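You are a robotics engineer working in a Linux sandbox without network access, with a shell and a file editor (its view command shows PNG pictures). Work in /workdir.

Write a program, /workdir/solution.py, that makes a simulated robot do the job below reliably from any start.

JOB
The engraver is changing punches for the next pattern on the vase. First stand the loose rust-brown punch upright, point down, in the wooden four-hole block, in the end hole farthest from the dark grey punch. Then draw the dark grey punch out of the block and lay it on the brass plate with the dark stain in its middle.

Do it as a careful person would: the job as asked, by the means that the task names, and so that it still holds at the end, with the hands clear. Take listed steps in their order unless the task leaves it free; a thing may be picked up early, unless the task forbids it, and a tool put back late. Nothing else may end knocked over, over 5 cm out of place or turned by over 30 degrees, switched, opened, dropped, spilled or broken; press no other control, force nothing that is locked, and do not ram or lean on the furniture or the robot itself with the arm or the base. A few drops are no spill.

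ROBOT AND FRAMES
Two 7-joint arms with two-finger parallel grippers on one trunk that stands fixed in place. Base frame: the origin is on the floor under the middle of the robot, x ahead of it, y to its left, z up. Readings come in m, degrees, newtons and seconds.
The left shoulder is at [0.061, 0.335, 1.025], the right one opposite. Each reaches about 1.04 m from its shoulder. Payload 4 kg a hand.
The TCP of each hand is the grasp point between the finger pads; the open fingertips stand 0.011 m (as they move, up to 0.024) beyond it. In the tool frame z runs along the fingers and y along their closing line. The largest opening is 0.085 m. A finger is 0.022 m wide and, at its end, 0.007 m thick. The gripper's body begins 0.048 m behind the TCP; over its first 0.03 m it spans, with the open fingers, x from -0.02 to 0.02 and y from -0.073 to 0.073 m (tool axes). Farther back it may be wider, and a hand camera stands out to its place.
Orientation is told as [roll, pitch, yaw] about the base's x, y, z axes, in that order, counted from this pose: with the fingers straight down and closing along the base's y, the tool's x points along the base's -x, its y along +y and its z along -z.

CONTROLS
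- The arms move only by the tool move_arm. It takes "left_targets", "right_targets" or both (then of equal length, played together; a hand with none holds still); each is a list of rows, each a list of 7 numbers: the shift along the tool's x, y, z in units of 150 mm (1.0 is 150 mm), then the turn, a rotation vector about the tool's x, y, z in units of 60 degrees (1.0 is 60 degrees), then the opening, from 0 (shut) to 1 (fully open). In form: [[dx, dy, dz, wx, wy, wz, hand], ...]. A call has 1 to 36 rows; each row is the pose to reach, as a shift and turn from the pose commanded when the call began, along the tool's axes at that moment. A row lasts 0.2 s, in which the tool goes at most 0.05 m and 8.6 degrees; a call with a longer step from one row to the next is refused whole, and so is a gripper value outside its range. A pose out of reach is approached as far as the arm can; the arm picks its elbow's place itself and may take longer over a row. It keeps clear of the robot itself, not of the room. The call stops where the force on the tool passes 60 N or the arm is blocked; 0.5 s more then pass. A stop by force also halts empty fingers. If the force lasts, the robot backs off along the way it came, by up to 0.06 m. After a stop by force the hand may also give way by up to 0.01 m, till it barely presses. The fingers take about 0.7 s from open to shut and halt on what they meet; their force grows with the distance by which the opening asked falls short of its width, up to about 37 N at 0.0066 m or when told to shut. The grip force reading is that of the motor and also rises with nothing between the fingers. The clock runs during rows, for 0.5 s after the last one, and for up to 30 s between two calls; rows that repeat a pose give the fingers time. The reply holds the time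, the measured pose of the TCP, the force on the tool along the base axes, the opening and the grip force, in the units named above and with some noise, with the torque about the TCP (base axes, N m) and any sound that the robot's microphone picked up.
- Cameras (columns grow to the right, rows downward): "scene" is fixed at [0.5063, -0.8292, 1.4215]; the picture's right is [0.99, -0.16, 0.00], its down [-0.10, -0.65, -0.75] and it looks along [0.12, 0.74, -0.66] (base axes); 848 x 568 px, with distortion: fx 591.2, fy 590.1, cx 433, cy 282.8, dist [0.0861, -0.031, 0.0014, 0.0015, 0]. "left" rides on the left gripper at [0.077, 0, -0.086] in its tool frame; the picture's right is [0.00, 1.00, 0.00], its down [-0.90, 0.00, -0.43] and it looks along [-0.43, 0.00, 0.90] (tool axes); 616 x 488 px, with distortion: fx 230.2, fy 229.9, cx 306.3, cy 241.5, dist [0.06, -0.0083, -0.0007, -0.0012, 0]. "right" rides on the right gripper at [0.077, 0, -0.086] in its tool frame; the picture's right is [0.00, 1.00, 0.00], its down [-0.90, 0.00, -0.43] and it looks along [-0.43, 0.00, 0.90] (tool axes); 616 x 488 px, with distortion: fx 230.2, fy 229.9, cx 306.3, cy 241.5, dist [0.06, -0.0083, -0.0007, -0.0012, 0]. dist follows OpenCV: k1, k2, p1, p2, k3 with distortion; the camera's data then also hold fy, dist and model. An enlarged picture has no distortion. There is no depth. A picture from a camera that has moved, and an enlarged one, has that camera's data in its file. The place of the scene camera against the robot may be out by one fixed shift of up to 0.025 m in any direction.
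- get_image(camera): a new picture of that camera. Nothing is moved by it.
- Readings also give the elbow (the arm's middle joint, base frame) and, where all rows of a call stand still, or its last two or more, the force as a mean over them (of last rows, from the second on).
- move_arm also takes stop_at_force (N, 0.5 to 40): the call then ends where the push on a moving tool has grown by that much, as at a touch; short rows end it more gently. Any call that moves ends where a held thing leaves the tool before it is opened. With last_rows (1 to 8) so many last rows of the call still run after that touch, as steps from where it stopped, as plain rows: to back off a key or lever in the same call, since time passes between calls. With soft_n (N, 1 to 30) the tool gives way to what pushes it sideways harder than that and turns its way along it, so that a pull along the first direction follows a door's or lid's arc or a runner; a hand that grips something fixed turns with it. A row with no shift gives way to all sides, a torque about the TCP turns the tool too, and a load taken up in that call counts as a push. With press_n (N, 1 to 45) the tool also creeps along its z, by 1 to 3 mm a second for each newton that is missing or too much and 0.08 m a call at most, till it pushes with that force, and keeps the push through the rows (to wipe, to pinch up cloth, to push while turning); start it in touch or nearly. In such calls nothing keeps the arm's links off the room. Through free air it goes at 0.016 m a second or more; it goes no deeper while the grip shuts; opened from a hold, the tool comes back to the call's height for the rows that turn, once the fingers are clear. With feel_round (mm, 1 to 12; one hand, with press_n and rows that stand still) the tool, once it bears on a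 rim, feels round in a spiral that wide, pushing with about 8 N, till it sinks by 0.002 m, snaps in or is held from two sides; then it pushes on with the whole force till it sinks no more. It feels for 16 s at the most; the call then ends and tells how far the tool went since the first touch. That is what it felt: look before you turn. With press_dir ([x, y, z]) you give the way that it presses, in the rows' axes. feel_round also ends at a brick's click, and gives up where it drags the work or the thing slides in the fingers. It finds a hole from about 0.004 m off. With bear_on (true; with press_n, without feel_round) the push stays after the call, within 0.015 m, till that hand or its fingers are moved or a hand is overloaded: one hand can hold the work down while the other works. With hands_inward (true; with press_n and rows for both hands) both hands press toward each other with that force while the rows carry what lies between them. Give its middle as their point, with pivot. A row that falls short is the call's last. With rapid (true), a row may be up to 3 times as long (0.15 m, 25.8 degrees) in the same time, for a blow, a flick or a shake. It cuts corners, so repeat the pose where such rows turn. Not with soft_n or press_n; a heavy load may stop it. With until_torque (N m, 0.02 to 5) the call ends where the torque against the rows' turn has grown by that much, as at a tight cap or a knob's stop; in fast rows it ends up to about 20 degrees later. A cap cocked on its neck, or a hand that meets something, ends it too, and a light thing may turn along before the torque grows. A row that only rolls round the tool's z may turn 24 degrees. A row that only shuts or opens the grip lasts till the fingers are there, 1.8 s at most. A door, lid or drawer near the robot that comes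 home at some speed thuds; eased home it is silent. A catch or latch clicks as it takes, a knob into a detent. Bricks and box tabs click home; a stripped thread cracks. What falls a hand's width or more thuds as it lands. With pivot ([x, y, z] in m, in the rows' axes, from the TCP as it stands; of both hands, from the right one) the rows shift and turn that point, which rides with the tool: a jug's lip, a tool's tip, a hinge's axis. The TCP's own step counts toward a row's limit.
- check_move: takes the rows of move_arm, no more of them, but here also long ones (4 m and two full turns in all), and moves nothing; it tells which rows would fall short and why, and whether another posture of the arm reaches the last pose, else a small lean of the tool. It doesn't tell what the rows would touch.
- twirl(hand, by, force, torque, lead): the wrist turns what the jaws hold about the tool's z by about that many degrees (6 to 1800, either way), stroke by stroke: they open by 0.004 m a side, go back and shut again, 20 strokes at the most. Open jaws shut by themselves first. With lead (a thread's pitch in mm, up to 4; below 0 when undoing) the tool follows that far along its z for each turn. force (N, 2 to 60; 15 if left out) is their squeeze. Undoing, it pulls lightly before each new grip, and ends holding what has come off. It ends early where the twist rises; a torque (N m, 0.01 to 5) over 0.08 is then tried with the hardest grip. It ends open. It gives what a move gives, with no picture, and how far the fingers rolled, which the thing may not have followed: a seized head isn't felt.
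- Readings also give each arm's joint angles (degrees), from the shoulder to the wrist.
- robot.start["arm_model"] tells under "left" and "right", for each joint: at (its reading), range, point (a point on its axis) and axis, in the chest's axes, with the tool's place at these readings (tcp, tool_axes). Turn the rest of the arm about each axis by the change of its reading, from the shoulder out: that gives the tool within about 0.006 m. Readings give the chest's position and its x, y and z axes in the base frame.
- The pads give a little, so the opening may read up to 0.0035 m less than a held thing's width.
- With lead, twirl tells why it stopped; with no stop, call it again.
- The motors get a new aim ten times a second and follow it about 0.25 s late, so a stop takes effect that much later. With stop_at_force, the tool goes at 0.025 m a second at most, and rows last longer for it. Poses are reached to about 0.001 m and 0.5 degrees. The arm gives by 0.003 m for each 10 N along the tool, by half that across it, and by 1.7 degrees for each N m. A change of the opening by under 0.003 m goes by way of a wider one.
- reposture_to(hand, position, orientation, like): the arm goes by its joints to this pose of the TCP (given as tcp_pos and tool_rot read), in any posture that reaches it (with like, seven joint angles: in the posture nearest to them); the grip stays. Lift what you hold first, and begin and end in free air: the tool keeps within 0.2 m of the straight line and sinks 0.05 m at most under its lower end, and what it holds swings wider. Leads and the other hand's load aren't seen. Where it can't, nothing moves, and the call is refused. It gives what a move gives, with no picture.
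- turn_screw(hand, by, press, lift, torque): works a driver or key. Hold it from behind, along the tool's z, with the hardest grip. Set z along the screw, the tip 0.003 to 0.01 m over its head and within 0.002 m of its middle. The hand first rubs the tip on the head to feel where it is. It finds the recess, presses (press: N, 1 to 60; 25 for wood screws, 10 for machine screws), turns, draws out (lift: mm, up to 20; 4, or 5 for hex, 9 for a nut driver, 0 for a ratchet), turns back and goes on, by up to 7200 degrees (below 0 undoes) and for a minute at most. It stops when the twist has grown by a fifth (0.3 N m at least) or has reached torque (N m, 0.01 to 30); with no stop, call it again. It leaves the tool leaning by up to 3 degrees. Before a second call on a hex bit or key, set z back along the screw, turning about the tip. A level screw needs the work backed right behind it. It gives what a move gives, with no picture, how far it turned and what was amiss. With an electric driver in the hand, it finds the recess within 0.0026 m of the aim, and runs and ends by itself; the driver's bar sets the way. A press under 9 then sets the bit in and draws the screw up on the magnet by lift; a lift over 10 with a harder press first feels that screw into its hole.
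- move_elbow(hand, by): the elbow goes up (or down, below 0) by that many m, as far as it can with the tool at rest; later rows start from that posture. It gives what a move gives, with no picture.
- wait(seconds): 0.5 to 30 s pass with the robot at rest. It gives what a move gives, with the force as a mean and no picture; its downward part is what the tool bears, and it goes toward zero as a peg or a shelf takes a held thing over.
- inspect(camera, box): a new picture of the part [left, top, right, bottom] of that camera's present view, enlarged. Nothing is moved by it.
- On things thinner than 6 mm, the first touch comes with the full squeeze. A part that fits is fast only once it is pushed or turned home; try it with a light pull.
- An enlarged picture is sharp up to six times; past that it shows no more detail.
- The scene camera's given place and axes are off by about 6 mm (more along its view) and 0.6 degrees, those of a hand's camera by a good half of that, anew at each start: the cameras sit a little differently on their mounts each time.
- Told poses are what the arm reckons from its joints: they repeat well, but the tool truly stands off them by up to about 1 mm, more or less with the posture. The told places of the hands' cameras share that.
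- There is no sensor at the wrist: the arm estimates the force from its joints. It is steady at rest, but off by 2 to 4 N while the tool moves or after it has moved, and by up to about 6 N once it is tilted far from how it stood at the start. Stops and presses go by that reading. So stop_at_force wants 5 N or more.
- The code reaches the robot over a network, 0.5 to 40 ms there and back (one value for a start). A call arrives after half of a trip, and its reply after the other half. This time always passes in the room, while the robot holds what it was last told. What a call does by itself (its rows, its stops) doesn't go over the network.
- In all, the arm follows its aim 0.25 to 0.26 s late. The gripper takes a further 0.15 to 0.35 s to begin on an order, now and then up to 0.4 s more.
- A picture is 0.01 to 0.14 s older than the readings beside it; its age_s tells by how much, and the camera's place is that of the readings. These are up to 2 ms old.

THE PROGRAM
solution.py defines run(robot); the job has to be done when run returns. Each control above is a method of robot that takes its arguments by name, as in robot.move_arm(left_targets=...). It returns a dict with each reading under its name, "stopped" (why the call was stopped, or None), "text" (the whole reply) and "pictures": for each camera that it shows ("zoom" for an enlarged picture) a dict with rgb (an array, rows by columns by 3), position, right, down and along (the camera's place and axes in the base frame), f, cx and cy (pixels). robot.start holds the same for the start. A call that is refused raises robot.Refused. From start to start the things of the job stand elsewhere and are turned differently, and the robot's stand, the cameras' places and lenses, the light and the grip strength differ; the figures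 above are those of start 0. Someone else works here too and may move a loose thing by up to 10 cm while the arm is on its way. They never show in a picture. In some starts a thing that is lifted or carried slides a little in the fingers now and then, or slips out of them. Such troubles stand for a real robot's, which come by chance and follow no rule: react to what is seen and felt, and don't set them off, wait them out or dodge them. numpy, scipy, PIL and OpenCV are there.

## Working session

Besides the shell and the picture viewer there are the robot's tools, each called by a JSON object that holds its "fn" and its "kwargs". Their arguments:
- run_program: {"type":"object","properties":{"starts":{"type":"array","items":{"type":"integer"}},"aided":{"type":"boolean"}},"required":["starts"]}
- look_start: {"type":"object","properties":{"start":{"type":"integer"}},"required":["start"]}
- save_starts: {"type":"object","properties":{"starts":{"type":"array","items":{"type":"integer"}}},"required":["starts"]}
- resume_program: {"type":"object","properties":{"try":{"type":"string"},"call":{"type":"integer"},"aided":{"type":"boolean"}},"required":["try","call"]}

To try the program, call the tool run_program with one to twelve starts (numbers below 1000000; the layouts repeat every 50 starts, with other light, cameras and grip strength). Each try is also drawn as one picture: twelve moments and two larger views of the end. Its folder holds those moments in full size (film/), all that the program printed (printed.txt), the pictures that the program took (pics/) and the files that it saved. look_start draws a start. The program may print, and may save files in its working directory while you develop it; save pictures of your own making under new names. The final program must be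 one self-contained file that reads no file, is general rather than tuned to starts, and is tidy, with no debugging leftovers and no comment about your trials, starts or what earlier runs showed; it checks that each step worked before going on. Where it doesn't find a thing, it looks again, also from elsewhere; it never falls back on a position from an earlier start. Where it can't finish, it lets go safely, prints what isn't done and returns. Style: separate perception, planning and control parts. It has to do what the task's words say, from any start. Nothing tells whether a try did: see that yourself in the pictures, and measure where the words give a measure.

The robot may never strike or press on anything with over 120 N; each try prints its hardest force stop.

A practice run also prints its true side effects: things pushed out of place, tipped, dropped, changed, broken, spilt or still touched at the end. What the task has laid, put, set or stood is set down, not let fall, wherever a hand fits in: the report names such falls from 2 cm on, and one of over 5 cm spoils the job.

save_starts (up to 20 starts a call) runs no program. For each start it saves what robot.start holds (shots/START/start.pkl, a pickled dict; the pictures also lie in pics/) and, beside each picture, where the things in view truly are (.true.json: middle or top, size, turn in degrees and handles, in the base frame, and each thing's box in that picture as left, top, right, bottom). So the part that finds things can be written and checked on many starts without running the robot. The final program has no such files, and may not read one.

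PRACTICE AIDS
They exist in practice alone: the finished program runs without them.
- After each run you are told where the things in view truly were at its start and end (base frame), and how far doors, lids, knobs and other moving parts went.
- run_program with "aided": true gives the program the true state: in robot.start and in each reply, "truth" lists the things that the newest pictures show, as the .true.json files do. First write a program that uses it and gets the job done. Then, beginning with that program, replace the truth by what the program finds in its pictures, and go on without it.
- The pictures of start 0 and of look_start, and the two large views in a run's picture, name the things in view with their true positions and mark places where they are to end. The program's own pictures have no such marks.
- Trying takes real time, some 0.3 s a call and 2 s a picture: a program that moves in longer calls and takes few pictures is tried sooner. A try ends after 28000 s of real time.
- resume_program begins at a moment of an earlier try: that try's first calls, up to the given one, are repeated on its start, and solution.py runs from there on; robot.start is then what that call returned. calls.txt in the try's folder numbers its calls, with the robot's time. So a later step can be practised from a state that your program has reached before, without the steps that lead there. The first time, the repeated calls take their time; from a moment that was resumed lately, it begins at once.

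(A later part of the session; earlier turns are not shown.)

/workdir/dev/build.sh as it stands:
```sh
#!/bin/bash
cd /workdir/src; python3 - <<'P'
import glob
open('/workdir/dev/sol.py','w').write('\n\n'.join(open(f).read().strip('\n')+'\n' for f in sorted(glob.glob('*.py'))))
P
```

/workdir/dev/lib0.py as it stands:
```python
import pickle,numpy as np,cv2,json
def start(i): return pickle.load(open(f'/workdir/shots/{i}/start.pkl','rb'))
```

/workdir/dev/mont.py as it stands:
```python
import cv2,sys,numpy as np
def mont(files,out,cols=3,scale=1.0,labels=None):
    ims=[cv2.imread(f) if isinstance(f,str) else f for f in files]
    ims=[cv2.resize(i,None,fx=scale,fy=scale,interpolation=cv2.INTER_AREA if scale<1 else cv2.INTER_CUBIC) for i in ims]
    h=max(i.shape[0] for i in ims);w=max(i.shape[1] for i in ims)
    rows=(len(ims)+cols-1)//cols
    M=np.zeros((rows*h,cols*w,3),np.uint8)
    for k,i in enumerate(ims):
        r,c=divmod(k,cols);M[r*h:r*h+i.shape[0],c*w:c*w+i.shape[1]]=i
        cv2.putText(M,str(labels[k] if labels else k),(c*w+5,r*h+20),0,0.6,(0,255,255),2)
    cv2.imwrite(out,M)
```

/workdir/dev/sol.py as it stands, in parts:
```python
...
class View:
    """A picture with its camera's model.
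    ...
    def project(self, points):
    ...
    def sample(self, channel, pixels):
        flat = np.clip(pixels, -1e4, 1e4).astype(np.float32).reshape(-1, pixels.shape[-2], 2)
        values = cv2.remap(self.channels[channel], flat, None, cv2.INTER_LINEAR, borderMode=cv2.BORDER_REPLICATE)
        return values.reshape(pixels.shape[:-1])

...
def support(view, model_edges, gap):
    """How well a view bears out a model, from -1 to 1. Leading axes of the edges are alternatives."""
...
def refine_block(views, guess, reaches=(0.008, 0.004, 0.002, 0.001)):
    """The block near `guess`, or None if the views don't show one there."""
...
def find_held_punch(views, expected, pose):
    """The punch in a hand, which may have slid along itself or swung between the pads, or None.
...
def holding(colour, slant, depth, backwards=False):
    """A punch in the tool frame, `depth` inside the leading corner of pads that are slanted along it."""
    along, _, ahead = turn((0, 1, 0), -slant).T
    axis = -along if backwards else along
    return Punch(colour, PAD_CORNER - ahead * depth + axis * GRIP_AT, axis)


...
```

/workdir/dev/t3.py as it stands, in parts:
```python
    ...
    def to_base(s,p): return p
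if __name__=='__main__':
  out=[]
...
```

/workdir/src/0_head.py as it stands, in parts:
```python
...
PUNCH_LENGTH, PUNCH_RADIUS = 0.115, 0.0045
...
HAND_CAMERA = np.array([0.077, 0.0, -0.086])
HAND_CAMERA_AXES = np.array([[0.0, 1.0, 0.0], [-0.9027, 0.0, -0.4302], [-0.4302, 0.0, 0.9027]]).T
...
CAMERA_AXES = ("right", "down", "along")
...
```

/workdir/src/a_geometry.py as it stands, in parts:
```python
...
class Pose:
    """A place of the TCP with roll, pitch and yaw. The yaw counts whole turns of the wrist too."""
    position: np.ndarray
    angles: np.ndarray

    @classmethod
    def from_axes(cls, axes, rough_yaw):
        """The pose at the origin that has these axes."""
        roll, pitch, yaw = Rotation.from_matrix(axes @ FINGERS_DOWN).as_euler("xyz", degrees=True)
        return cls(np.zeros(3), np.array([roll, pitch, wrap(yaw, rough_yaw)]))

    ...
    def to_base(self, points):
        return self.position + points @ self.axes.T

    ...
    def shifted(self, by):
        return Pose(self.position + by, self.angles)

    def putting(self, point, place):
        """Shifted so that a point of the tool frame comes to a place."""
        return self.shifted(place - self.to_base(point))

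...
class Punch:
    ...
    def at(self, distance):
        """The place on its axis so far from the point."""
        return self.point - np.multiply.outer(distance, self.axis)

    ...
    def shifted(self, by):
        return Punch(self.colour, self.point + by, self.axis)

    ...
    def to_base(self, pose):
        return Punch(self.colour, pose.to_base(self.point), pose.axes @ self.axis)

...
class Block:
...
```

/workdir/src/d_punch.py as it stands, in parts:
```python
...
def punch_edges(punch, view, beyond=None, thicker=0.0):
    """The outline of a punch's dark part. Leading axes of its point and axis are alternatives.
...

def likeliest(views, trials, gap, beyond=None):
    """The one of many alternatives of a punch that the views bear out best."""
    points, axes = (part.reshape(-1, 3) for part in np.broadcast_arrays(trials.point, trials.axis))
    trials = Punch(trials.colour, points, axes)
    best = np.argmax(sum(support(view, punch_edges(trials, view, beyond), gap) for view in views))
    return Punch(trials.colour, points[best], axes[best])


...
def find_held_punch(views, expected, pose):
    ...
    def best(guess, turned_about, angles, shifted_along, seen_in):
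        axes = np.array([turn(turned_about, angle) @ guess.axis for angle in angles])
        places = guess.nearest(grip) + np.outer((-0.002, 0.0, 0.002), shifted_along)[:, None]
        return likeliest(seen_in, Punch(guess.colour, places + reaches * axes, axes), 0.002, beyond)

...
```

{"fn": "run_program", "kwargs": {"starts": [1000,2001,3002,4003,5004,6005,7006,8009,9010,10013,11016,12019]}}

```text
start 1000: the program ran to its end; ended at 157 s after 108 calls; force stops 0; side effects: none; picture: runs/011_start1000/film.png
truly, at the start (base frame, m): engraving punch middle [0.671, 0.207, 0.724], turned -91.0 degrees; punch block hole top [0.7, -0.11, 0.732], turned -90.0 degrees; dot punch middle [0.704, 0.01, 0.789], turned -90.0 degrees; tarnished brass plate middle [0.643, -0.369, 0.73], turned -128.0 degrees; punch block middle [0.7, -0.05, 0.746], turned -90.0 degrees; wooden beater middle [0.72, 0.37, 0.736], turned 0.0 degrees; empty sachet middle [0.862, 0.153, 0.721], its own corners [[0.862, 0.191, 0.722], [0.855, 0.11, 0.721], [0.899, 0.161, 0.72], [0.899, 0.161, 0.72]], 100% lying open
truly, at the end (base frame, m): engraving punch middle [0.704, -0.109, 0.789], turned -168.0 degrees; punch block hole top [0.7, -0.11, 0.732], turned -90.0 degrees; dot punch middle [0.641, -0.37, 0.728], turned 164.0 degrees; tarnished brass plate middle [0.643, -0.369, 0.73], turned -128.0 degrees; wooden beater middle [0.72, 0.37, 0.736], turned 0.0 degrees
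Both punches are in place.
calls 108 time 157.0

start 2001: the program ran to its end; ended at 144 s after 88 calls; force stops 0; side effects: none; picture: runs/011_start2001/film.png
truly, at the start (base frame, m): engraving punch middle [0.671, 0.257, 0.724], turned -91.0 degrees; punch block hole top [0.7, -0.06, 0.732], turned -90.0 degrees; dot punch middle [0.704, 0.06, 0.789], turned -90.0 degrees; tarnished brass plate middle [0.724, -0.265, 0.73], turned 88.0 degrees; punch block middle [0.7, 0.0, 0.746], turned -90.0 degrees; wooden beater middle [0.72, 0.42, 0.736], turned 0.0 degrees
truly, at the end (base frame, m): engraving punch middle [0.703, -0.059, 0.789], turned -168.0 degrees; punch block hole top [0.7, -0.06, 0.732], turned -90.0 degrees; dot punch middle [0.723, -0.266, 0.728], turned 165.0 degrees; tarnished brass plate middle [0.724, -0.265, 0.73], turned 88.0 degrees; wooden beater middle [0.72, 0.42, 0.736], turned 0.0 degrees
Both punches are in place.
calls 88 time 143.8

start 3002: the program ran to its end; ended at 146 s after 89 calls; force stops 0; side effects: none; picture: runs/011_start3002/film.png
truly, at the start (base frame, m): engraving punch middle [0.671, 0.257, 0.724], turned -91.0 degrees; punch block hole top [0.7, -0.06, 0.732], turned -90.0 degrees; dot punch middle [0.704, 0.06, 0.789], turned -90.0 degrees; tarnished brass plate middle [0.678, -0.33, 0.73], turned 54.0 degrees; punch block middle [0.7, 0.0, 0.746], turned -90.0 degrees; wooden beater middle [0.72, 0.42, 0.736], turned 0.0 degrees
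truly, at the end (base frame, m): engraving punch middle [0.704, -0.059, 0.789], turned -168.0 degrees; punch block hole top [0.7, -0.06, 0.732], turned -90.0 degrees; dot punch middle [0.677, -0.332, 0.728], turned 166.0 degrees; tarnished brass plate middle [0.678, -0.33, 0.73], turned 54.0 degrees; wooden beater middle [0.72, 0.42, 0.736], turned 0.0 degrees
Both punches are in place.
calls 89 time 146.3

start 4003: the program ran to its end; ended at 151 s after 90 calls; force stops 0; side effects: none; picture: runs/011_start4003/film.png
truly, at the start (base frame, m): engraving punch middle [0.721, 0.257, 0.724], turned -91.0 degrees; punch block hole top [0.75, -0.06, 0.732], turned -90.0 degrees; dot punch middle [0.754, 0.06, 0.789], turned -90.0 degrees; tarnished brass plate middle [0.69, -0.379, 0.73], turned -23.0 degrees; punch block middle [0.75, 0.0, 0.746], turned -90.0 degrees
truly, at the end (base frame, m): engraving punch middle [0.753, -0.06, 0.789], turned -168.0 degrees; punch block hole top [0.75, -0.06, 0.732], turned -90.0 degrees; dot punch middle [0.689, -0.38, 0.728], turned 166.0 degrees; tarnished brass plate middle [0.69, -0.379, 0.73], turned -23.0 degrees; wooden beater middle [0.77, 0.42, 0.736], turned 0.0 degrees
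Both punches are in place.
calls 90 time 150.7

start 5004: the program ran to its end; ended at 156 s after 94 calls; force stops 0; side effects: none; picture: runs/011_start5004/film.png
truly, at the start (base frame, m): engraving punch middle [0.671, 0.207, 0.724], turned -91.0 degrees; punch block hole top [0.7, -0.11, 0.732], turned -90.0 degrees; dot punch middle [0.704, 0.01, 0.789], turned -90.0 degrees; tarnished brass plate middle [0.631, -0.407, 0.73], turned 167.0 degrees; wooden beater middle [0.72, 0.37, 0.736], turned 0.0 degrees; punch block middle [0.7, -0.05, 0.746], turned -90.0 degrees
truly, at the end (base frame, m): engraving punch middle [0.703, -0.11, 0.789], turned -168.0 degrees; punch block hole top [0.7, -0.11, 0.732], turned -90.0 degrees; dot punch middle [0.63, -0.409, 0.728], turned 165.0 degrees; tarnished brass plate middle [0.631, -0.407, 0.73], turned 167.0 degrees; wooden beater middle [0.72, 0.37, 0.736], turned 0.0 degrees
Both punches are in place.
calls 94 time 155.7

start 6005: the program ran to its end; ended at 156 s after 109 calls; force stops 0; side effects: none; picture: runs/011_start6005/film.png
truly, at the start (base frame, m): engraving punch middle [0.671, 0.207, 0.724], turned -91.0 degrees; punch block hole top [0.7, -0.11, 0.732], turned -90.0 degrees; dot punch middle [0.704, 0.01, 0.789], turned -90.0 degrees; tarnished brass plate middle [0.622, -0.43, 0.73], turned -101.0 degrees; wooden beater middle [0.72, 0.37, 0.736], turned 0.0 degrees; punch block middle [0.7, -0.05, 0.746], turned -90.0 degrees
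truly, at the end (base frame, m): engraving punch middle [0.704, -0.109, 0.789], turned -168.0 degrees; punch block hole top [0.7, -0.11, 0.732], turned -90.0 degrees; dot punch middle [0.622, -0.432, 0.728], turned 166.0 degrees; tarnished brass plate middle [0.622, -0.43, 0.73], turned -101.0 degrees; wooden beater middle [0.72, 0.37, 0.736], turned 0.0 degrees
Both punches are in place.
calls 109 time 156.4

start 7006: the program ran to its end; ended at 162 s after 96 calls; force stops 0; side effects: none; picture: runs/011_start7006/film.png
truly, at the start (base frame, m): engraving punch middle [0.671, 0.257, 0.724], turned -91.0 degrees; punch block hole top [0.7, -0.06, 0.732], turned -90.0 degrees; dot punch middle [0.704, 0.06, 0.789], turned -90.0 degrees; tarnished brass plate middle [0.644, -0.329, 0.73], turned -128.0 degrees; punch block middle [0.7, 0.0, 0.746], turned -90.0 degrees; wooden beater middle [0.72, 0.42, 0.736], turned 0.0 degrees; empty sachet middle [0.862, 0.203, 0.721], its own corners [[0.862, 0.241, 0.722], [0.855, 0.16, 0.721], [0.899, 0.211, 0.72], [0.899, 0.211, 0.72]], 100% lying open
truly, at the end (base frame, m): engraving punch middle [0.703, -0.06, 0.789], turned -168.0 degrees; punch block hole top [0.7, -0.06, 0.732], turned -90.0 degrees; dot punch middle [0.643, -0.328, 0.728], turned 30.0 degrees; tarnished brass plate middle [0.644, -0.329, 0.73], turned -128.0 degrees; wooden beater middle [0.72, 0.42, 0.736], turned 0.0 degrees
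Both punches are in place.
calls 96 time 162.4

start 8009: the program ran to its end; ended at 165 s after 96 calls; force stops 0; side effects: none; picture: runs/011_start8009/film.png
truly, at the start (base frame, m): engraving punch middle [0.771, 0.307, 0.724], turned -91.0 degrees; punch block hole top [0.8, -0.01, 0.732], turned -90.0 degrees; dot punch middle [0.804, 0.11, 0.789], turned -90.0 degrees; tarnished brass plate middle [0.774, -0.397, 0.73], turned -1.0 degrees
truly, at the end (base frame, m): engraving punch middle [0.804, -0.009, 0.789], turned -168.0 degrees; punch block hole top [0.8, -0.01, 0.732], turned -90.0 degrees; dot punch middle [0.774, -0.397, 0.728], turned 135.0 degrees; tarnished brass plate middle [0.774, -0.397, 0.73], turned -1.0 degrees; wooden beater middle [0.82, 0.47, 0.736], turned 0.0 degrees
Both punches are in place.
calls 96 time 165.3

start 9010: the program ran to its end; ended at 153 s after 93 calls; force stops 0; side effects: none; picture: runs/011_start9010/film.png
truly, at the start (base frame, m): engraving punch middle [0.771, 0.257, 0.724], turned -91.0 degrees; punch block hole top [0.8, -0.06, 0.732], turned -90.0 degrees; dot punch middle [0.804, 0.06, 0.789], turned -90.0 degrees; tarnished brass plate middle [0.779, -0.33, 0.73], turned 153.0 degrees; wooden beater middle [0.82, 0.42, 0.736], turned 0.0 degrees; punch block middle [0.8, 0.0, 0.746], turned -90.0 degrees
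truly, at the end (base frame, m): engraving punch middle [0.803, -0.06, 0.789], turned -168.0 degrees; punch block hole top [0.8, -0.06, 0.732], turned -90.0 degrees; dot punch middle [0.778, -0.33, 0.728], turned 150.0 degrees; tarnished brass plate middle [0.779, -0.33, 0.73], turned 153.0 degrees; wooden beater middle [0.82, 0.42, 0.736], turned 0.0 degrees
Both punches are in place.
calls 93 time 152.9

start 10013: the program ran to its end; ended at 164 s after 92 calls; force stops 0; side effects: none; picture: runs/011_start10013/film.png
truly, at the start (base frame, m): engraving punch middle [0.721, 0.307, 0.724], turned -91.0 degrees; punch block hole top [0.75, -0.01, 0.732], turned -90.0 degrees; dot punch middle [0.754, 0.11, 0.789], turned -90.0 degrees; tarnished brass plate middle [0.722, -0.256, 0.73], turned 153.0 degrees; punch block middle [0.75, 0.05, 0.746], turned -90.0 degrees
truly, at the end (base frame, m): engraving punch middle [0.753, -0.009, 0.789], turned -168.0 degrees; punch block hole top [0.75, -0.01, 0.732], turned -90.0 degrees; dot punch middle [0.721, -0.256, 0.728], turned 45.0 degrees; tarnished brass plate middle [0.722, -0.256, 0.73], turned 153.0 degrees; wooden beater middle [0.77, 0.47, 0.736], turned 0.0 degrees
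Both punches are in place.
calls 92 time 164.2

start 11016: the program ran to its end; ended at 152 s after 91 calls; force stops 0; side effects: none; picture: runs/011_start11016/film.png
truly, at the start (base frame, m): engraving punch middle [0.721, 0.257, 0.724], turned -91.0 degrees; punch block hole top [0.75, -0.06, 0.732], turned -90.0 degrees; dot punch middle [0.754, 0.06, 0.789], turned -90.0 degrees; tarnished brass plate middle [0.715, -0.28, 0.73], turned 43.0 degrees; punch block middle [0.75, 0.0, 0.746], turned -90.0 degrees
truly, at the end (base frame, m): engraving punch middle [0.753, -0.06, 0.789], turned -168.0 degrees; punch block hole top [0.75, -0.06, 0.732], turned -90.0 degrees; dot punch middle [0.715, -0.281, 0.728], turned 165.0 degrees; tarnished brass plate middle [0.715, -0.28, 0.73], turned 43.0 degrees; wooden beater middle [0.77, 0.42, 0.736], turned 0.0 degrees
Both punches are in place.
calls 91 time 152.5

start 12019: the program ran to its end; ended at 151 s after 92 calls; force stops 0; side effects: none; picture: runs/011_start12019/film.png
truly, at the start (base frame, m): engraving punch middle [0.671, 0.207, 0.724], turned -91.0 degrees; punch block hole top [0.7, -0.11, 0.732], turned -90.0 degrees; dot punch middle [0.704, 0.01, 0.789], turned -90.0 degrees; tarnished brass plate middle [0.708, -0.383, 0.73], turned -102.0 degrees; wooden beater middle [0.72, 0.37, 0.736], turned 0.0 degrees; punch block middle [0.7, -0.05, 0.746], turned -90.0 degrees
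truly, at the end (base frame, m): engraving punch middle [0.704, -0.11, 0.789], turned -169.0 degrees; punch block hole top [0.7, -0.11, 0.732], turned -90.0 degrees; dot punch middle [0.707, -0.385, 0.728], turned 166.0 degrees; tarnished brass plate middle [0.708, -0.383, 0.73], turned -102.0 degrees; wooden beater middle [0.72, 0.37, 0.736], turned 0.0 degrees
Both punches are in place.
calls 92 time 150.8
```

```bash
cd /workdir; grep -h REPOST runs/011_*/trace.txt | cut -c1-200 | head -20; for s in 1000 6005; do echo == $s; grep -E "find_held|aim_at_hole<stand<bring left|refine_block" runs/011_start$s/trace.txt | cut -c1-200 | sed -n 4,40p; done
```

```text
64 84.8 REPOSTURE relax<rest<take_step<attempt left [0.479, 0.4792, 1.0005] [0.4, 0.2, 70.0] [-43, 25, -35, 88, 15, 72, 116] None
93 136.0 REPOSTURE relax<rest<take_step<attempt right [0.4798, -0.479, 0.9989] [-0.2, 0.2, -69.8] [-44, 25, -36, 88, 15, 72, 116] None
45 74.3 REPOSTURE relax<rest<take_step<attempt left [0.48, 0.4804, 0.9999] [0.0, -0.3, 69.9] [-44, 25, -35, 88, 15, 71, 116] None
76 138.8 REPOSTURE relax<rest<take_step<attempt left [0.4805, 0.4796, 1.0002] [0.0, -0.1, 69.9] [-43, 25, -35, 88, 15, 72, 116] None
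2 5.3 REPOSTURE relax<rest<take_step<attempt left [0.4801, 0.4807, 1.004] [0.0, 0.2, 70.0] [-44, 25, -35, 88, 15, 72, 116] None
74 124.6 REPOSTURE relax<rest<take_step<attempt right [0.4796, -0.4794, 0.999] [-0.2, 0.0, -70.4] [-43, 25, -35, 88, 15, 72, 116] None
82 140.0 REPOSTURE relax<rest<use<nearest<wide_views left [0.4782, 0.4794, 0.9964] [-0.1, -0.1, 70.0] [-44, 25, -35, 89, 15, 71, 116] None
3 8.8 REPOSTURE relax<rest<take_step<attempt right [0.4801, -0.48, 1.0594] [-0.1, 0.2, -70.0] [-38, 22, -27, 80, 10, 81, 121] None
49 79.9 REPOSTURE relax<rest<take_step<attempt left [0.4778, 0.4788, 1.0022] [0.6, -0.1, 70.1] [-43, 25, -35, 88, 15, 72, 116] None
88 143.8 REPOSTURE relax<rest<attempt right [0.4812, -0.4791, 0.9996] [0.2, 0.2, -69.9] [-43, 25, -35, 88, 15, 72, 116] None
45 73.4 REPOSTURE relax<rest<take_step<attempt left [0.4796, 0.4796, 0.9985] [0.1, 0.2, 69.8] [-43, 25, -35, 88, 15, 72, 116] None
74 125.0 REPOSTURE relax<rest<take_step<attempt right [0.4794, -0.48, 0.9986] [-0.2, -0.5, -70.3] [-43, 25, -35, 89, 15, 71, 115] None
45 72.6 REPOSTURE relax<rest<take_step<attempt left [0.4819, 0.4795, 0.9995] [-0.1, -0.2, 69.8] [-42, 25, -34, 88, 14, 71, 116] None
74 125.4 REPOSTURE relax<rest<take_step<attempt right [0.4805, -0.4811, 1.0009] [0.1, 0.1, -70.0] [-44, 25, -36, 88, 15, 72, 116] None
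2 5.2 REPOSTURE relax<rest<take_step<attempt left [0.4806, 0.4805, 1.0363] [0.1, 0.0, 69.8] [-43, 23, -34, 83, 13, 78, 118] None
4 10.5 REPOSTURE relax<rest<take_step<attempt right [0.4803, -0.4796, 1.0372] [-0.2, 0.0, -70.0] [-43, 24, -36, 83, 14, 78, 117] None
50 82.5 REPOSTURE relax<rest<take_step<attempt left [0.4806, 0.4811, 0.9985] [-0.3, -0.2, 69.9] [-44, 25, -36, 88, 15, 71, 116] None
94 155.7 REPOSTURE relax<rest<attempt right [0.4816, -0.4803, 1.001] [0.0, -0.2, -69.7] [-43, 25, -35, 88, 15, 72, 116] None
2 4.9 REPOSTURE relax<rest<take_step<attempt left [0.4794, 0.4804, 1.0521] [-0.2, -0.1, 69.9] [-39, 21, -28, 82, 10, 79, 121] None
4 10.1 REPOSTURE relax<rest<take_step<attempt right [0.4792, -0.4802, 1.053] [-0.1, 0.2, -70.0] [-39, 22, -28, 81, 10, 80, 121] None
== 1000
     refine_block block [0.702, -0.0487, 0.7703] -90.1
     refine_block block [0.6993, -0.051, 0.7724] -90.2
     find_held_punch brown mid [0.7046, -0.1064, 0.9] pt [0.7035, -0.1065, 0.8425] ax [-0.02, -0.001, -1.0] lean 1.1
36 58.5 ease<aim_at_hole<stand<bring left 12 [0.6837, -0.1152, 0.8666] [0.8, -57.0, 11.2] F [-0.3, -0.6, -1.3] w 0.0091 q [58, 62, 9, 65, 66, 48, 69] e [0.26, 0.02, 1.22]  
     refine_block block [0.7013, -0.0493, 0.7715] -89.9
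     refine_block block [0.7002, -0.0509, 0.7721] -90.6
     find_held_punch brown mid [0.7056, -0.109, 0.844] pt [0.7036, -0.1092, 0.7866] ax [-0.035, -0.003, -0.999] lean 2.0
40 59.6 ease<aim_at_hole<stand<bring left 1 [0.6824, -0.1151, 0.8661] [0.9, -57.0, 11.2] F [0.1, -0.2, -1.8] w 0.0091 q [58, 62, 9, 66, 66, 48, 69] e [0.26, 0.02, 1.22]  
     refine_block block [0.7012, -0.0494, 0.7717] -89.9
     refine_block block [0.7002, -0.0506, 0.772] -90.6
     find_held_punch brown mid [0.7035, -0.1092, 0.836] pt [0.7036, -0.109, 0.7785] ax [0.001, 0.004, -1.0] lean 0.2
44 61.1 ease<aim_at_hole<stand<bring left 2 [0.6841, -0.1139, 0.8761] [1.3, -55.0, 10.8] F [-1.2, -1.1, -1.6] w 0.0091 q [56, 60, 7, 64, 64, 49, 73] e [0.27, 0.03, 1.23]  
     refine_block block [0.7013, -0.049, 0.7713] -89.9
     refine_block block [0.6992, -0.0512, 0.7724] -90.3
     find_held_punch brown mid [0.7054, -0.1075, 0.8528] pt [0.7014, -0.1078, 0.7954] ax [-0.07, -0.006, -0.997] lean 4.1
48 62.5 ease<aim_at_hole<stand<bring left 2 [0.6818, -0.1158, 0.866] [1.6, -57.3, 10.5] F [-0.4, -1.8, -1.2] w 0.0091 q [58, 62, 9, 65, 66, 49, 69] e [0.26, 0.02, 1.22]  
     refine_block block [0.7013, -0.0493, 0.7716] -89.9
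     refine_block block [0.7002, -0.0506, 0.7718] -90.5
     find_held_punch brown mid [0.7038, -0.1099, 0.8367] pt [0.7007, -0.1095, 0.7793] ax [-0.055, 0.006, -0.998] lean 3.2
52 63.9 ease<aim_at_hole<stand<bring left 2 [0.6826, -0.1142, 0.8734] [0.4, -58.2, 11.6] F [-1.3, -1.7, -0.8] w 0.0091 q [58, 61, 10, 66, 67, 48, 67] e [0.26, 0.02, 1.23]  
     refine_block block [0.7014, -0.0488, 0.7712] -89.9
     refine_block block [0.7, -0.0507, 0.772] -90.5
     find_held_punch brown mid [0.7052, -0.1087, 0.8515] pt [0.7043, -0.1088, 0.794] ax [-0.015, -0.001, -1.0] lean 0.9
56 65.3 ease<aim_at_hole<stand<bring left 2 [0.6822, -0.115, 0.8661] [0.7, -57.4, 11.3] F [-0.3, -1.2, -0.8] w 0.0091 q [58, 62, 9, 66, 66, 48, 68] e [0.26, 0.02, 1.22]  
     refine_block block [0.7013, -0.0491, 0.7714] -89.9
     refine_block block [0.7002, -0.0506, 0.7721] -90.5
     find_held_punch brown mid [0.7043, -0.1089, 0.8436] pt [0.7027, -0.1089, 0.7862] ax [-0.029, -0.0, -1.0] lean 1.6
     refine_block block [0.7013, -0.0488, 0.772] -89.9
     refine_block block [0.7011, -0.0484, 0.7725] -89.9
     refine_block block [0.7019, -0.0496, 0.771] -89.9
     find_held_punch grey mid [0.7041, 0.0102, 0.8495] pt [0.6991, 0.0105, 0.7923] ax [-0.087, 0.004, -0.996] lean 5.0
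     find_held_punch grey mid [0.6432, -0.3661, 0.7628] pt [0.658, -0.3105, 0.7627] ax [0.256, 0.967, -0.002] lean 89.9
     refine_block block [0.7015, -0.0492, 0.7716] -89.9
     refine_block block [0.7016, -0.0489, 0.7716] -89.9
== 6005
     refine_block block [0.7004, -0.0489, 0.7683] -90.0
     refine_block block [0.7001, -0.0499, 0.7702] -90.0
     find_held_punch brown mid [0.7054, -0.1119, 0.9008] pt [0.7058, -0.1115, 0.8433] ax [0.006, 0.008, -1.0] lean 0.6
38 60.6 ease<aim_at_hole<stand<bring left 12 [0.6813, -0.1149, 0.8636] [0.9, -56.2, 11.2] F [-0.6, 0.7, 2.2] w 0.0091 q [54, 62, 0, 65, 72, 52, 67] e [0.28, 0.04, 1.22]  
     refine_block block [0.7002, -0.0496, 0.7692] -89.9
     refine_block block [0.701, -0.0498, 0.7702] -90.3
     find_held_punch brown mid [0.7026, -0.1115, 0.8355] pt [0.7027, -0.1112, 0.778] ax [0.003, 0.006, -1.0] lean 0.4
42 62.0 ease<aim_at_hole<stand<bring left 2 [0.6841, -0.1143, 0.8749] [0.8, -54.1, 11.2] F [-1.1, 0.4, 1.2] w 0.0091 q [52, 60, -2, 64, 70, 53, 72] e [0.29, 0.05, 1.23]  
     refine_block block [0.7004, -0.0487, 0.7686] -89.9
     refine_block block [0.7004, -0.0498, 0.7702] -90.1
     find_held_punch brown mid [0.7056, -0.1108, 0.8534] pt [0.7015, -0.1114, 0.796] ax [-0.071, -0.011, -0.997] lean 4.1
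46 63.5 ease<aim_at_hole<stand<bring left 3 [0.6808, -0.1142, 0.8647] [1.4, -56.0, 11.1] F [-0.3, 0.2, 2.3] w 0.0091 q [53, 62, 0, 65, 72, 53, 68] e [0.28, 0.04, 1.23]  
     refine_block block [0.7002, -0.0494, 0.7691] -89.9
     refine_block block [0.7011, -0.0499, 0.7703] -90.3
     find_held_punch brown mid [0.7032, -0.1101, 0.8437] pt [0.7009, -0.1101, 0.7862] ax [-0.04, -0.0, -0.999] lean 2.3
50 64.6 ease<aim_at_hole<stand<bring left 1 [0.681, -0.1157, 0.8644] [1.2, -56.4, 11.3] F [-0.5, 1.4, 2.1] w 0.0091 q [54, 62, 0, 65, 72, 53, 68] e [0.28, 0.03, 1.22]  
     refine_block block [0.7002, -0.0496, 0.7692] -89.9
     refine_block block [0.7009, -0.0499, 0.7701] -90.3
     find_held_punch brown mid [0.7027, -0.1117, 0.8356] pt [0.7028, -0.1113, 0.7781] ax [0.001, 0.008, -1.0] lean 0.5
54 66.1 ease<aim_at_hole<stand<bring left 2 [0.6832, -0.1144, 0.8747] [1.2, -54.3, 11.2] F [-0.7, 1.2, 0.8] w 0.0091 q [52, 61, -2, 64, 70, 54, 72] e [0.29, 0.04, 1.23]  
     refine_block block [0.7004, -0.0488, 0.7687] -90.0
     refine_block block [0.7007, -0.05, 0.7702] -90.2
     find_held_punch brown mid [0.7049, -0.1107, 0.8531] pt [0.7008, -0.1111, 0.7958] ax [-0.072, -0.007, -0.997] lean 4.2
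58 67.4 ease<aim_at_hole<stand<bring left 2 [0.6803, -0.1149, 0.8649] [1.2, -56.4, 11.3] F [-0.7, 1.7, 0.7] w 0.0091 q [54, 62, 0, 65, 72, 53, 68] e [0.28, 0.04, 1.22]  
     refine_block block [0.7002, -0.0492, 0.769] -89.9
     refine_block block [0.701, -0.0499, 0.77] -90.3
     find_held_punch brown mid [0.703, -0.111, 0.8444] pt [0.701, -0.111, 0.787] ax [-0.035, -0.001, -0.999] lean 2.0
     refine_block block [0.7007, -0.051, 0.7716] -89.9
     refine_block block [0.7008, -0.0512, 0.7715] -89.9
     refine_block block [0.7004, -0.0507, 0.7716] -89.7
     find_held_punch grey mid [0.7033, 0.0098, 0.8489] pt [0.6987, 0.0098, 0.7916] ax [-0.081, -0.0, -0.997] lean 4.7
     find_held_punch grey mid [0.6225, -0.4287, 0.7598] pt [0.6371, -0.3731, 0.7597] ax [0.254, 0.967, -0.003] lean 89.8
     refine_block block [0.7006, -0.0511, 0.7716] -89.8
     refine_block block [0.7008, -0.0509, 0.772] -89.9
```

```bash
cd /workdir; cat dev/lib.py | head -60; grep -n -E "^(3[0-9]|4[0-5]) " runs/011_start6005/trace.txt | cut -c1-170; grep calibrate runs/011_start6005/trace.txt
```

```text
import sys;sys.path.insert(0,'/workdir/dev')
from lib0 import *
from mont import mont
from sol import *
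import glob,time
np.set_printoptions(precision=2,suppress=True,linewidth=200)
def draw(view,edgesets,im=None,k=1,col=(0,0,255)):
    if im is None: im=cv2.resize(view.rgb[:,:,::-1],None,fx=k,fy=k,interpolation=cv2.INTER_CUBIC) if k!=1 else view.rgb[:,:,::-1].copy()
    for e in edgesets:
        px,n,w=view.edge_frames(e)
        for p,ww in zip(px,w):
            if ww>0: cv2.circle(im,tuple(int(round(((x+.5)*k-.5)*16)) for x in p),16,col,-1,cv2.LINE_AA,4)
    return im
def tpose(last,h): return Pose(np.array(last[h+'_tcp_pos']),np.array(last[h+'_tool_rot']))
45:30 48.0 slide<pick<bring<take_step<attempt left 8 [0.6703, 0.227, 0.8061] [0.0, 30.3, 89.5] F [-1.5, 0.0, -0.2] w 0.0091 q [-20, 62, -34, 66, -1, 58, 93] e [0.41, 0.46
46:31 inspect zoom<check_load<pick<bring<take_step<attempt {'camera': 'left', 'box': [161, 114, 458, 349]}
48:32 check can_follow<reaches<hover<stand every row is in reach
49:33 54.0 travel<hover<stand<bring left 27 [0.6828, -0.116, 0.9196] [0.9, -58.5, 11.3] F [0.0, 0.8, 2.5] w 0.0091 q [54, 58, 0, 65, 72, 55, 71] e [0.27, 0.05, 1.25]  
50:34 57.3 travel<stand<bring<take_step right 14 [0.6368, -0.3724, 0.8854] [0.3, 54.8, -103.4] F [1.1, -3.1, 2.7] w 0.0851 q [-47, 62, -37, 72, -24, 65, 113] e [0.31, -0.
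51:35 inspect zoom<watch_load<aim_at_hole<stand<bring<take_step {'camera': 'right', 'box': [151, 0, 447, 235]}
53:36 get_image look<watch_load<aim_at_hole<stand<bring<take_step {'camera': 'left'}
55:37 inspect zoom<watch_load<aim_at_hole<stand<bring<take_step {'camera': 'left', 'box': [160, 112, 459, 349]}
57:38 60.6 ease<aim_at_hole<stand<bring left 12 [0.6813, -0.1149, 0.8636] [0.9, -56.2, 11.2] F [-0.6, 0.7, 2.2] w 0.0091 q [54, 62, 0, 65, 72, 52, 67] e [0.28, 0.04, 1.22
58:39 inspect zoom<watch_load<aim_at_hole<stand<bring<take_step {'camera': 'right', 'box': [203, 49, 395, 201]}
60:40 get_image look<watch_load<aim_at_hole<stand<bring<take_step {'camera': 'left'}
62:41 inspect zoom<watch_load<aim_at_hole<stand<bring<take_step {'camera': 'left', 'box': [161, 118, 457, 353]}
64:42 62.0 ease<aim_at_hole<stand<bring left 2 [0.6841, -0.1143, 0.8749] [0.8, -54.1, 11.2] F [-1.1, 0.4, 1.2] w 0.0091 q [52, 60, -2, 64, 70, 53, 72] e [0.29, 0.05, 1.23
65:43 inspect zoom<watch_load<aim_at_hole<stand<bring<take_step {'camera': 'right', 'box': [201, 46, 397, 200]}
67:44 get_image look<watch_load<aim_at_hole<stand<bring<take_step {'camera': 'left'}
69:45 inspect zoom<watch_load<aim_at_hole<stand<bring<take_step {'camera': 'left', 'box': [162, 106, 455, 338]}
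     calibrate_mount ['[0.0004, -0.0008, 0.0017, -0.0079, 0.0051, -0.0013]', '0.8926543398675594']
     calibrate_mount ['[-0.0019, 0.0005, 0.0018, 0.0003, -0.0002, -0.0017]', '0.9915006038817492']
```

```bash
cd /workdir; cat > dev/t7.py <<'P'
from lib import *
import pickle
log={e['n']:e for e in pickle.load(open('/workdir/runs/011_start6005/log.pkl','rb'))}
ims=[log[n]['pic']['rgb'][:,:,::-1] for n in (39,41,43,45)]
print([i.shape for i in ims])
cv2.imwrite('/tmp/a.png',np.vstack([np.hstack(ims[:2]),np.hstack(ims[2:])]))
P
cd dev; python3 t7.py
```

```text
[(488, 616, 3), (488, 616, 3), (488, 616, 3), (488, 616, 3)]
```

View /tmp/a.png

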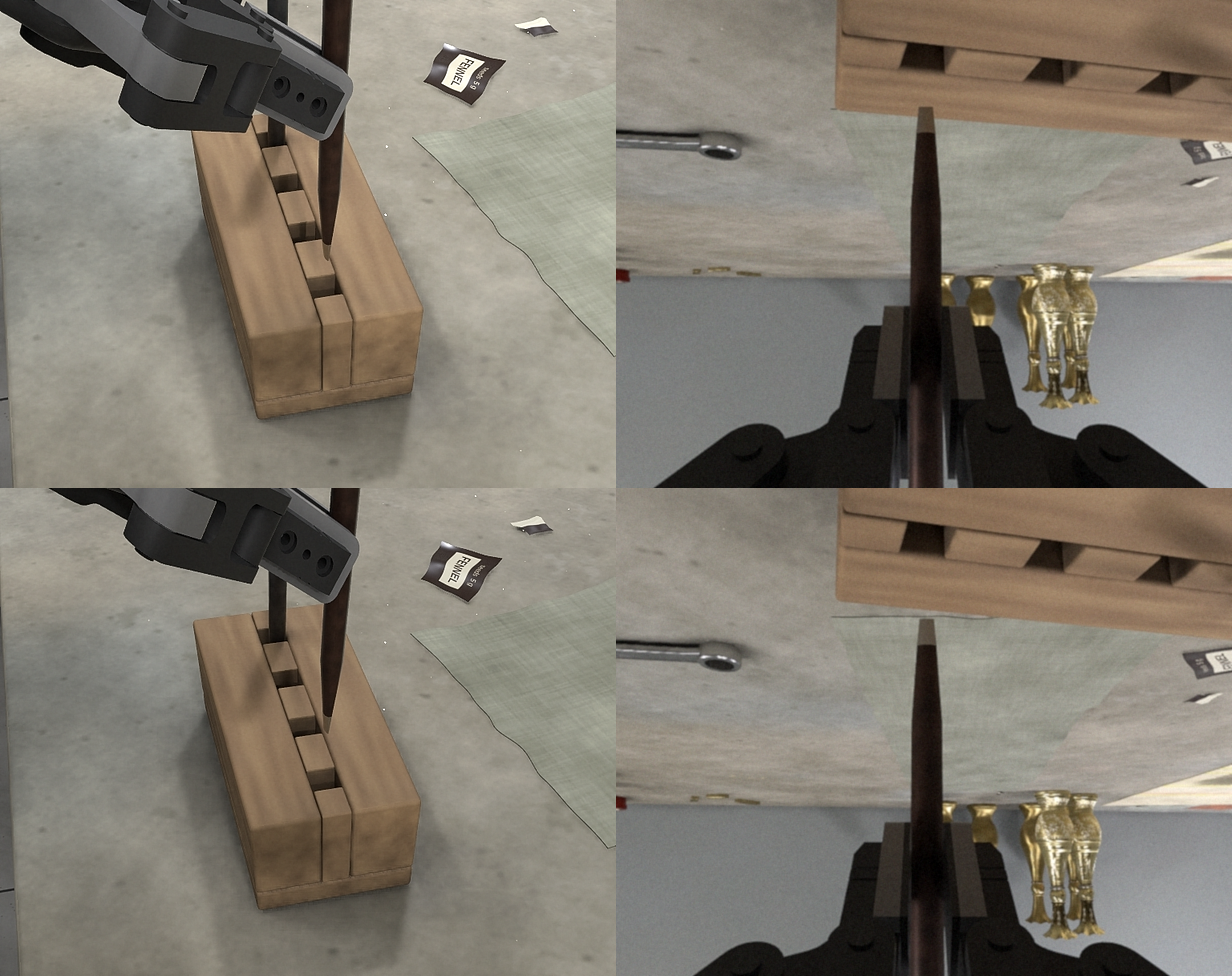

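```bash
cd /workdir; cat > dev/t8.py <<'P'
from lib import *
import pickle,re,sys
from multiprocessing import Pool
def pose_of(p):
    axes=np.column_stack([p[n] for n in CAMERA_AXES])@HAND_CAMERA_AXES.T
    return Pose.from_axes(axes,0).putting(HAND_CAMERA,p['position'])
def tipdiff(views,punch):
    return [round(float(np.mean(v.sample("light", v.project(punch.at(np.array((0.012,0.014,0.016))))))-np.mean(v.sample("light", v.project(punch.at(np.array((0.022,0.026,0.030))))))),2) for v in views]
def go(d):
    log=pickle.load(open(d+'/log.pkl','rb')); tr=open(d+'/trace.txt').read().split('\n')
    mounts={}
    for i,l in enumerate(tr):
        if 'calibrate_mount' in l:
            cam='left' if "'left'" in tr[i-1] else 'right'; v=eval(l.split('calibrate_mount')[1]); 
            if float(v[1])>mounts.get(cam,(0,0))[1]: mounts[cam]=(np.array(eval(v[0])),float(v[1]))
    b=[l for l in tr if 'refine_block block' in l][1]; W=Block(np.array(eval(re.search(r'\[.*\]',b)[0])),float(b.split()[-1]))
    V=lambda e:View(e['pic'],mounts[e['cam']][0],0.08)
    out=[]; stood=False
    for i,e in enumerate(log):
        if e['who'].startswith('look<watch_load') and log[i+1]['who'].startswith('zoom<watch_load') and log[i-1]['cam']!=e['cam']:
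            side=V(log[i-1]); own=V(log[i+1]); pose=pose_of(log[i+1]['pic'])
            views=[own.shifted(W.top-refine_block([V(e)],W).top),side.shifted(W.top-refine_block([side],W).top)]
            exp=holding('brown',30,PUNCH_RADIUS).to_base(pose)
        elif e['who'].startswith('zoom<check_load'):
            pose=pose_of(e['pic']); views=[V(e)]; c='brown' if e['cam']=='left' else 'grey'
            exp=holding(c,30,PUNCH_RADIUS if c=='brown' else 0.007).to_base(pose)
        else: continue
        p=find_held_punch(views,exp,pose)
        if p is None: out.append('None'); continue
        out.append(f"{p.colour[0]}{len(views)} {(p.point-exp.point)@exp.axis*1000:.1f} {tipdiff(views,p)}")
    return d[-12:]+' '+' | '.join(out)
if __name__=='__main__':
    with Pool(6) as P:
        for r in P.imap(go,sorted(sum([glob.glob('/workdir/runs/'+a+'_*') for a in sys.argv[1:]],[]))): print(r)
P
cd dev; nproc; time OMP_NUM_THREADS=1 python3 t8.py 009 010 011
```

```text
2
/009_start12 b1 0.1 [0.14] | b2 0.4 [0.1, -0.04] | b2 1.0 [0.08, -0.03] | g1 0.3 [0.04] | g1 0.2 [-0.02]
/009_start13 b1 -0.2 [0.15] | b2 0.4 [0.05, -0.01] | b2 2.5 [0.04, -0.03] | b1 0.3 [0.03] | b1 0.5 [0.05]
/009_start14 b1 -0.2 [0.11] | b2 -1.7 [0.08, -0.0] | b2 -1.5 [0.08, -0.04] | g1 0.4 [-0.02] | g1 0.4 [-0.0]
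/009_start15 b1 -0.5 [0.11] | b2 -4.5 [0.07, -0.05] | b2 -4.2 [0.07, -0.05] | b2 -3.8 [0.08, -0.05] | g1 1.4 [0.04] | g1 1.4 [-0.04]
/009_start16 b1 0.4 [0.14] | b2 -1.8 [0.17, -0.03] | b2 -1.4 [0.08, -0.04] | b2 -1.6 [0.07, -0.03] | b2 -1.6 [0.08, -0.03] | g1 -0.6 [0.05] | g1 -0.7 [0.05]
/009_start17 b1 0.3 [0.17] | b2 1.0 [0.07, -0.04] | b2 1.3 [0.06, -0.03] | b2 1.1 [0.07, -0.02] | b1 0.9 [0.04] | b1 0.9 [-0.09]
/009_start18 b1 -1.3 [0.14] | b2 -1.1 [0.1, -0.04] | b2 -0.8 [0.09, -0.04] | g1 0.1 [0.03] | g1 0.2 [0.06]
/009_start19 b1 -0.2 [0.14] | b2 -1.0 [0.06, -0.06] | b2 -0.8 [0.05, -0.01] | b2 -1.0 [0.07, -0.08] | g1 -0.1 [-0.0] | g1 0.2 [0.1]
010_start101 b1 -0.4 [0.14] | b2 1.2 [0.08, -0.04] | b2 1.1 [0.04, -0.05] | g1 -0.8 [0.05] | g1 -0.5 [0.09]
010_start152 b1 0.4 [0.13] | b2 0.9 [0.04, -0.03] | b2 0.5 [0.09, -0.05] | g1 0.1 [0.05] | g1 0.4 [0.06]
010_start203 b1 0.1 [0.16] | b2 -0.1 [0.05, -0.03] | b2 -0.1 [0.07, -0.04] | b2 -0.1 [0.08, -0.04] | g1 -0.4 [0.01] | g1 -0.1 [-0.01]
010_start254 b1 0.3 [0.13] | b2 0.1 [0.06, -0.05] | b2 0.6 [0.06, -0.05] | g1 0.0 [0.05] | g1 0.0 [0.02]
010_start305 b1 -0.3 [0.14] | b2 0.3 [0.03, -0.05] | b2 0.4 [0.07, -0.04] | g1 -0.1 [0.03] | g1 0.3 [0.04]
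010_start356 b1 -0.2 [0.15] | b2 -1.0 [0.07, -0.05] | b2 -1.2 [0.06, -0.04] | b2 -1.1 [0.07, -0.02] | b1 1.2 [0.06] | b2 -1.4 [0.06, -0.05] | b2 -1.3 [0.06, -0.02] | b1 1.3 [0.02] | b1 1.2 [-0.06]
010_start407 b1 0.0 [0.15] | b2 -0.4 [0.06, -0.05] | b2 -0.0 [0.06, -0.05] | b2 7.1 [0.51, 0.33] | b2 0.1 [0.04, -0.04] | g1 -0.0 [0.03] | g1 0.0 [0.01]
010_start458 b1 -0.7 [0.11] | b2 -0.5 [0.07, -0.04] | b2 -0.5 [0.04, -0.04] | b1 0.1 [0.05] | b1 0.1 [0.02]
/010_start50 b1 -0.7 [0.16] | b2 -0.4 [0.05, -0.03] | b2 -0.3 [0.04, -0.07] | g1 0.3 [0.02] | g1 0.6 [0.06]
010_start509 b1 -0.1 [0.18] | b2 -1.1 [0.06, -0.04] | b2 -0.7 [0.05, -0.05] | g1 1.1 [0.03] | g1 1.1 [-0.08]
010_start560 b1 0.3 [0.19] | b2 -2.0 [0.11, -0.03] | b2 -1.8 [0.09, -0.08] | g1 -0.3 [-0.03] | g1 -1.4 [-0.04]
010_start611 b1 -0.1 [0.14] | b2 -1.3 [0.07, -0.07] | b2 -1.0 [0.07, -0.03] | g1 0.6 [0.05] | g1 0.9 [0.15]
11_start1000 b1 -0.2 [0.15] | b2 0.2 [0.09, 0.01] | b2 0.5 [0.1, 0.01] | b2 0.3 [0.07, -0.06] | b2 0.4 [0.09, -0.03] | b2 0.1 [0.1, -0.02] | b2 0.3 [0.1, -0.05] | b2 0.5 [0.08, -0.04] | g1 0.3 [0.07] | g1 0.2 [0.06]
1_start10013 b1 0.2 [0.15] | b2 0.2 [0.07, -0.02] | b2 0.4 [0.07, -0.03] | b1 1.1 [0.06] | b1 -2.1 [-0.08]
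1_start11016 b1 -0.5 [0.15] | b2 -0.4 [0.07, -0.05] | b2 -0.1 [0.08, -0.05] | g1 0.1 [0.04] | g1 0.4 [0.08]
1_start12019 b1 -0.1 [0.14] | b2 -2.8 [0.08, -0.05] | b2 -2.2 [0.05, -0.04] | b2 -2.3 [0.11, -0.03] | g1 1.3 [0.03] | g1 -0.9 [0.06]
11_start2001 b1 0.4 [0.14] | b2 -0.5 [0.07, -0.06] | b2 -0.1 [0.06, -0.04] | g1 0.1 [0.04] | g1 0.1 [0.09]
11_start3002 b1 -0.6 [0.14] | b2 -0.4 [0.07, -0.06] | b2 -0.1 [0.09, -0.03] | g1 1.1 [0.03] | g1 1.0 [0.05]
11_start4003 b1 -1.2 [0.15] | b2 -0.9 [0.1, -0.06] | b2 -0.6 [0.06, -0.03] | g1 -0.3 [0.04] | g1 -0.9 [0.03]
11_start5004 b1 -0.1 [0.15] | b2 -1.8 [0.07, -0.05] | b2 -1.3 [0.07, -0.03] | b2 -1.5 [0.07, -0.06] | g1 -0.2 [0.02] | g1 0.2 [0.02]
11_start6005 b1 -0.2 [0.16] | b2 -2.5 [0.1, -0.04] | b2 -2.1 [0.09, -0.04] | b2 -1.8 [0.1, -0.05] | b2 -1.4 [0.1, -0.03] | b2 -1.6 [0.09, -0.05] | b2 -1.7 [0.09, -0.02] | b2 -1.6 [0.04, -0.02] | g1 -0.3 [0.07] | g1 -0.0 [0.04]
11_start7006 b1 0.2 [0.16] | b2 0.1 [0.12, -0.06] | b2 0.7 [0.1, -0.03] | b2 0.4 [0.02, -0.04] | b1 0.1 [0.0] | b1 0.0 [-0.07]
11_start8009 b1 0.5 [0.17] | b2 0.1 [0.09, -0.01] | b2 0.4 [0.07, -0.07] | b2 0.4 [0.08, -0.02] | g1 -0.4 [0.03] | g1 -0.4 [-0.09]
11_start9010 b1 -0.4 [0.16] | b2 -0.1 [0.05, -0.05] | b2 -0.3 [0.06, -0.04] | b2 -0.2 [0.06, -0.07] | g1 -0.0 [0.01] | g1 0.0 [-0.0]
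real	0m22.284s
user	0m40.148s
sys	0m2.843s
```

```bash
cd /workdir; cat > dev/ed.py <<'P'
def sub(p, pairs):
    p='/workdir/'+p; s=open(p).read()
    for a,b in pairs:
        assert s.count(a)==1,(p,a,s.count(a))
        s=s.replace(a,b)
    open(p,'w').write(s)
P
cd dev; python3 - <<'P'
from ed import sub
sub('src/d_punch.py',[
('''def likeliest(views, trials, gap, beyond=None):
    """The one of many alternatives of a punch that the views bear out best."""
''','''def steel_doubt(view, punch):
    """Up to 0.3 where the end of a punch's taper is lighter than the rest of it, as its bare steel would be."""
    taper = punch.at(np.array([[0.012, 0.014, 0.016], [0.022, 0.026, 0.030]]))
    end, rest = view.sample("light", view.project(taper)).mean(axis=1)
    return np.clip(end - rest - 0.12, 0.0, 0.3)


def likeliest(views, trials, gap, beyond=None, doubt=lambda view, trials: 0.0):
    """The one of many alternatives of a punch that the views bear out best."""
'''),
('support(view, punch_edges(trials, view, beyond), gap) for view in views))','support(view, punch_edges(trials, view, beyond), gap) - doubt(view, trials) for view in views))'),
('places + reaches * axes, axes), 0.002, beyond)','places + reaches * axes, axes), 0.002, beyond, steel_doubt)'),
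])
P
./build.sh; sed -i "s/        p=find_held_punch(views,exp,pose)/        p=find_held_punch(views,exp,pose)\n        if len(views)==2:\n            rng=np.random.default_rng(i); es=[find_held_punch(views,Punch(exp.colour,exp.point+rng.normal(size=3)*0.001,unit(exp.axis+rng.normal(size=3)*0.015)),pose) for _ in range(4)]\n            sp=max(np.linalg.norm(q.point-p.point) if q else 1 for q in es)\n            if sp>0.001: out.append(f'SPREAD {sp:.4f}')/" t8.py;  time OMP_NUM_THREADS=1 python3 t8.py 009 010 011 | sed 's/\[[^]]*\]//g'
```

```text
/009_start12 b1 0.4  | b2 0.4  | b2 1.0  | g1 0.3  | g1 0.2 
/009_start13 b1 -0.2  | b2 0.4  | SPREAD 0.0012 | b2 2.5  | b1 0.3  | b1 0.5 
/009_start14 b1 -0.2  | b2 -1.7  | b2 -1.5  | g1 0.4  | g1 0.4 
/009_start15 b1 -0.4  | b2 -4.5  | b2 -4.2  | b2 -3.8  | g1 1.4  | g1 1.4 
/009_start16 b1 0.4  | b2 -1.8  | b2 -1.4  | b2 -1.6  | b2 -1.6  | g1 -0.6  | g1 -0.7 
/009_start17 b1 0.6  | b2 1.0  | b2 1.3  | b2 1.1  | b1 0.9  | b1 0.9 
/009_start18 b1 -1.3  | b2 -1.1  | b2 -0.8  | g1 0.1  | g1 0.2 
/009_start19 b1 -0.2  | b2 -1.0  | b2 -0.8  | b2 -1.0  | g1 -0.1  | g1 0.2 
010_start101 b1 -0.4  | b2 0.3  | b2 1.1  | g1 -0.8  | g1 -0.5 
010_start152 b1 0.4  | SPREAD 0.0011 | b2 0.9  | b2 0.5  | g1 0.1  | g1 0.4 
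010_start203 b1 0.1  | b2 -0.1  | b2 -0.1  | b2 -0.1  | g1 -0.4  | g1 -0.1 
010_start254 b1 0.3  | b2 0.1  | b2 0.6  | g1 0.0  | g1 0.0 
010_start305 b1 0.1  | b2 0.3  | b2 0.4  | g1 -0.1  | g1 0.3 
010_start356 b1 -0.2  | b2 -1.0  | b2 -1.2  | b2 -1.1  | b1 1.2  | b2 -1.4  | b2 -1.3  | b1 1.3  | b1 1.2 
010_start407 b1 0.0  | b2 -0.4  | b2 -0.0  | b2 -0.2  | b2 0.1  | g1 -0.0  | g1 0.0 
010_start458 b1 -0.7  | b2 -0.5  | b2 -0.5  | b1 0.1  | b1 0.1 
/010_start50 b1 -0.7  | b2 -0.4  | b2 -0.3  | g1 0.3  | g1 0.6 
010_start509 b1 0.2  | b2 -1.1  | b2 -0.7  | g1 1.1  | g1 1.1 
010_start560 b1 0.6  | b2 -2.0  | b2 -1.8  | g1 -0.3  | g1 -1.4 
010_start611 b1 -0.1  | b2 -1.3  | b2 -1.0  | g1 0.6  | g1 0.9 
11_start1000 b1 -0.2  | b2 0.2  | b2 0.5  | b2 0.3  | b2 0.4  | b2 0.1  | b2 0.3  | b2 0.5  | g1 0.3  | g1 0.2 
1_start10013 b1 0.5  | b2 0.2  | b2 0.4  | b1 1.1  | b1 -2.1 
1_start11016 b1 -0.5  | b2 -0.4  | b2 -0.1  | g1 0.1  | g1 0.4 
1_start12019 b1 -0.1  | b2 -2.8  | b2 -2.2  | b2 -2.3  | g1 1.3  | g1 -0.9 
11_start2001 b1 0.4  | b2 -0.5  | b2 -0.1  | g1 0.1  | g1 0.1 
11_start3002 b1 -0.5  | b2 -0.4  | b2 -0.1  | g1 1.1  | g1 1.0 
11_start4003 b1 -0.6  | b2 -0.9  | b2 -0.6  | g1 -0.3  | g1 -0.9 
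11_start5004 b1 0.2  | b2 -1.8  | b2 -1.3  | b2 -1.5  | g1 -0.2  | g1 0.2 
11_start6005 b1 -0.2  | b2 -2.6  | b2 -2.1  | b2 -1.8  | b2 -1.4  | b2 -1.6  | b2 -1.7  | b2 -1.6  | g1 -0.3  | g1 -0.0 
11_start7006 b1 0.2  | b2 0.1  | b2 0.7  | b2 0.4  | b1 0.1  | b1 0.0 
11_start8009 b1 0.5  | b2 0.1  | b2 0.4  | b2 0.4  | g1 -0.4  | g1 -0.4 
11_start9010 b1 -0.4  | b2 -1.0  | b2 -0.3  | b2 -0.2  | g1 -0.0  | g1 0.0 
real	1m9.953s
user	2m10.350s
sys	0m5.727s
```

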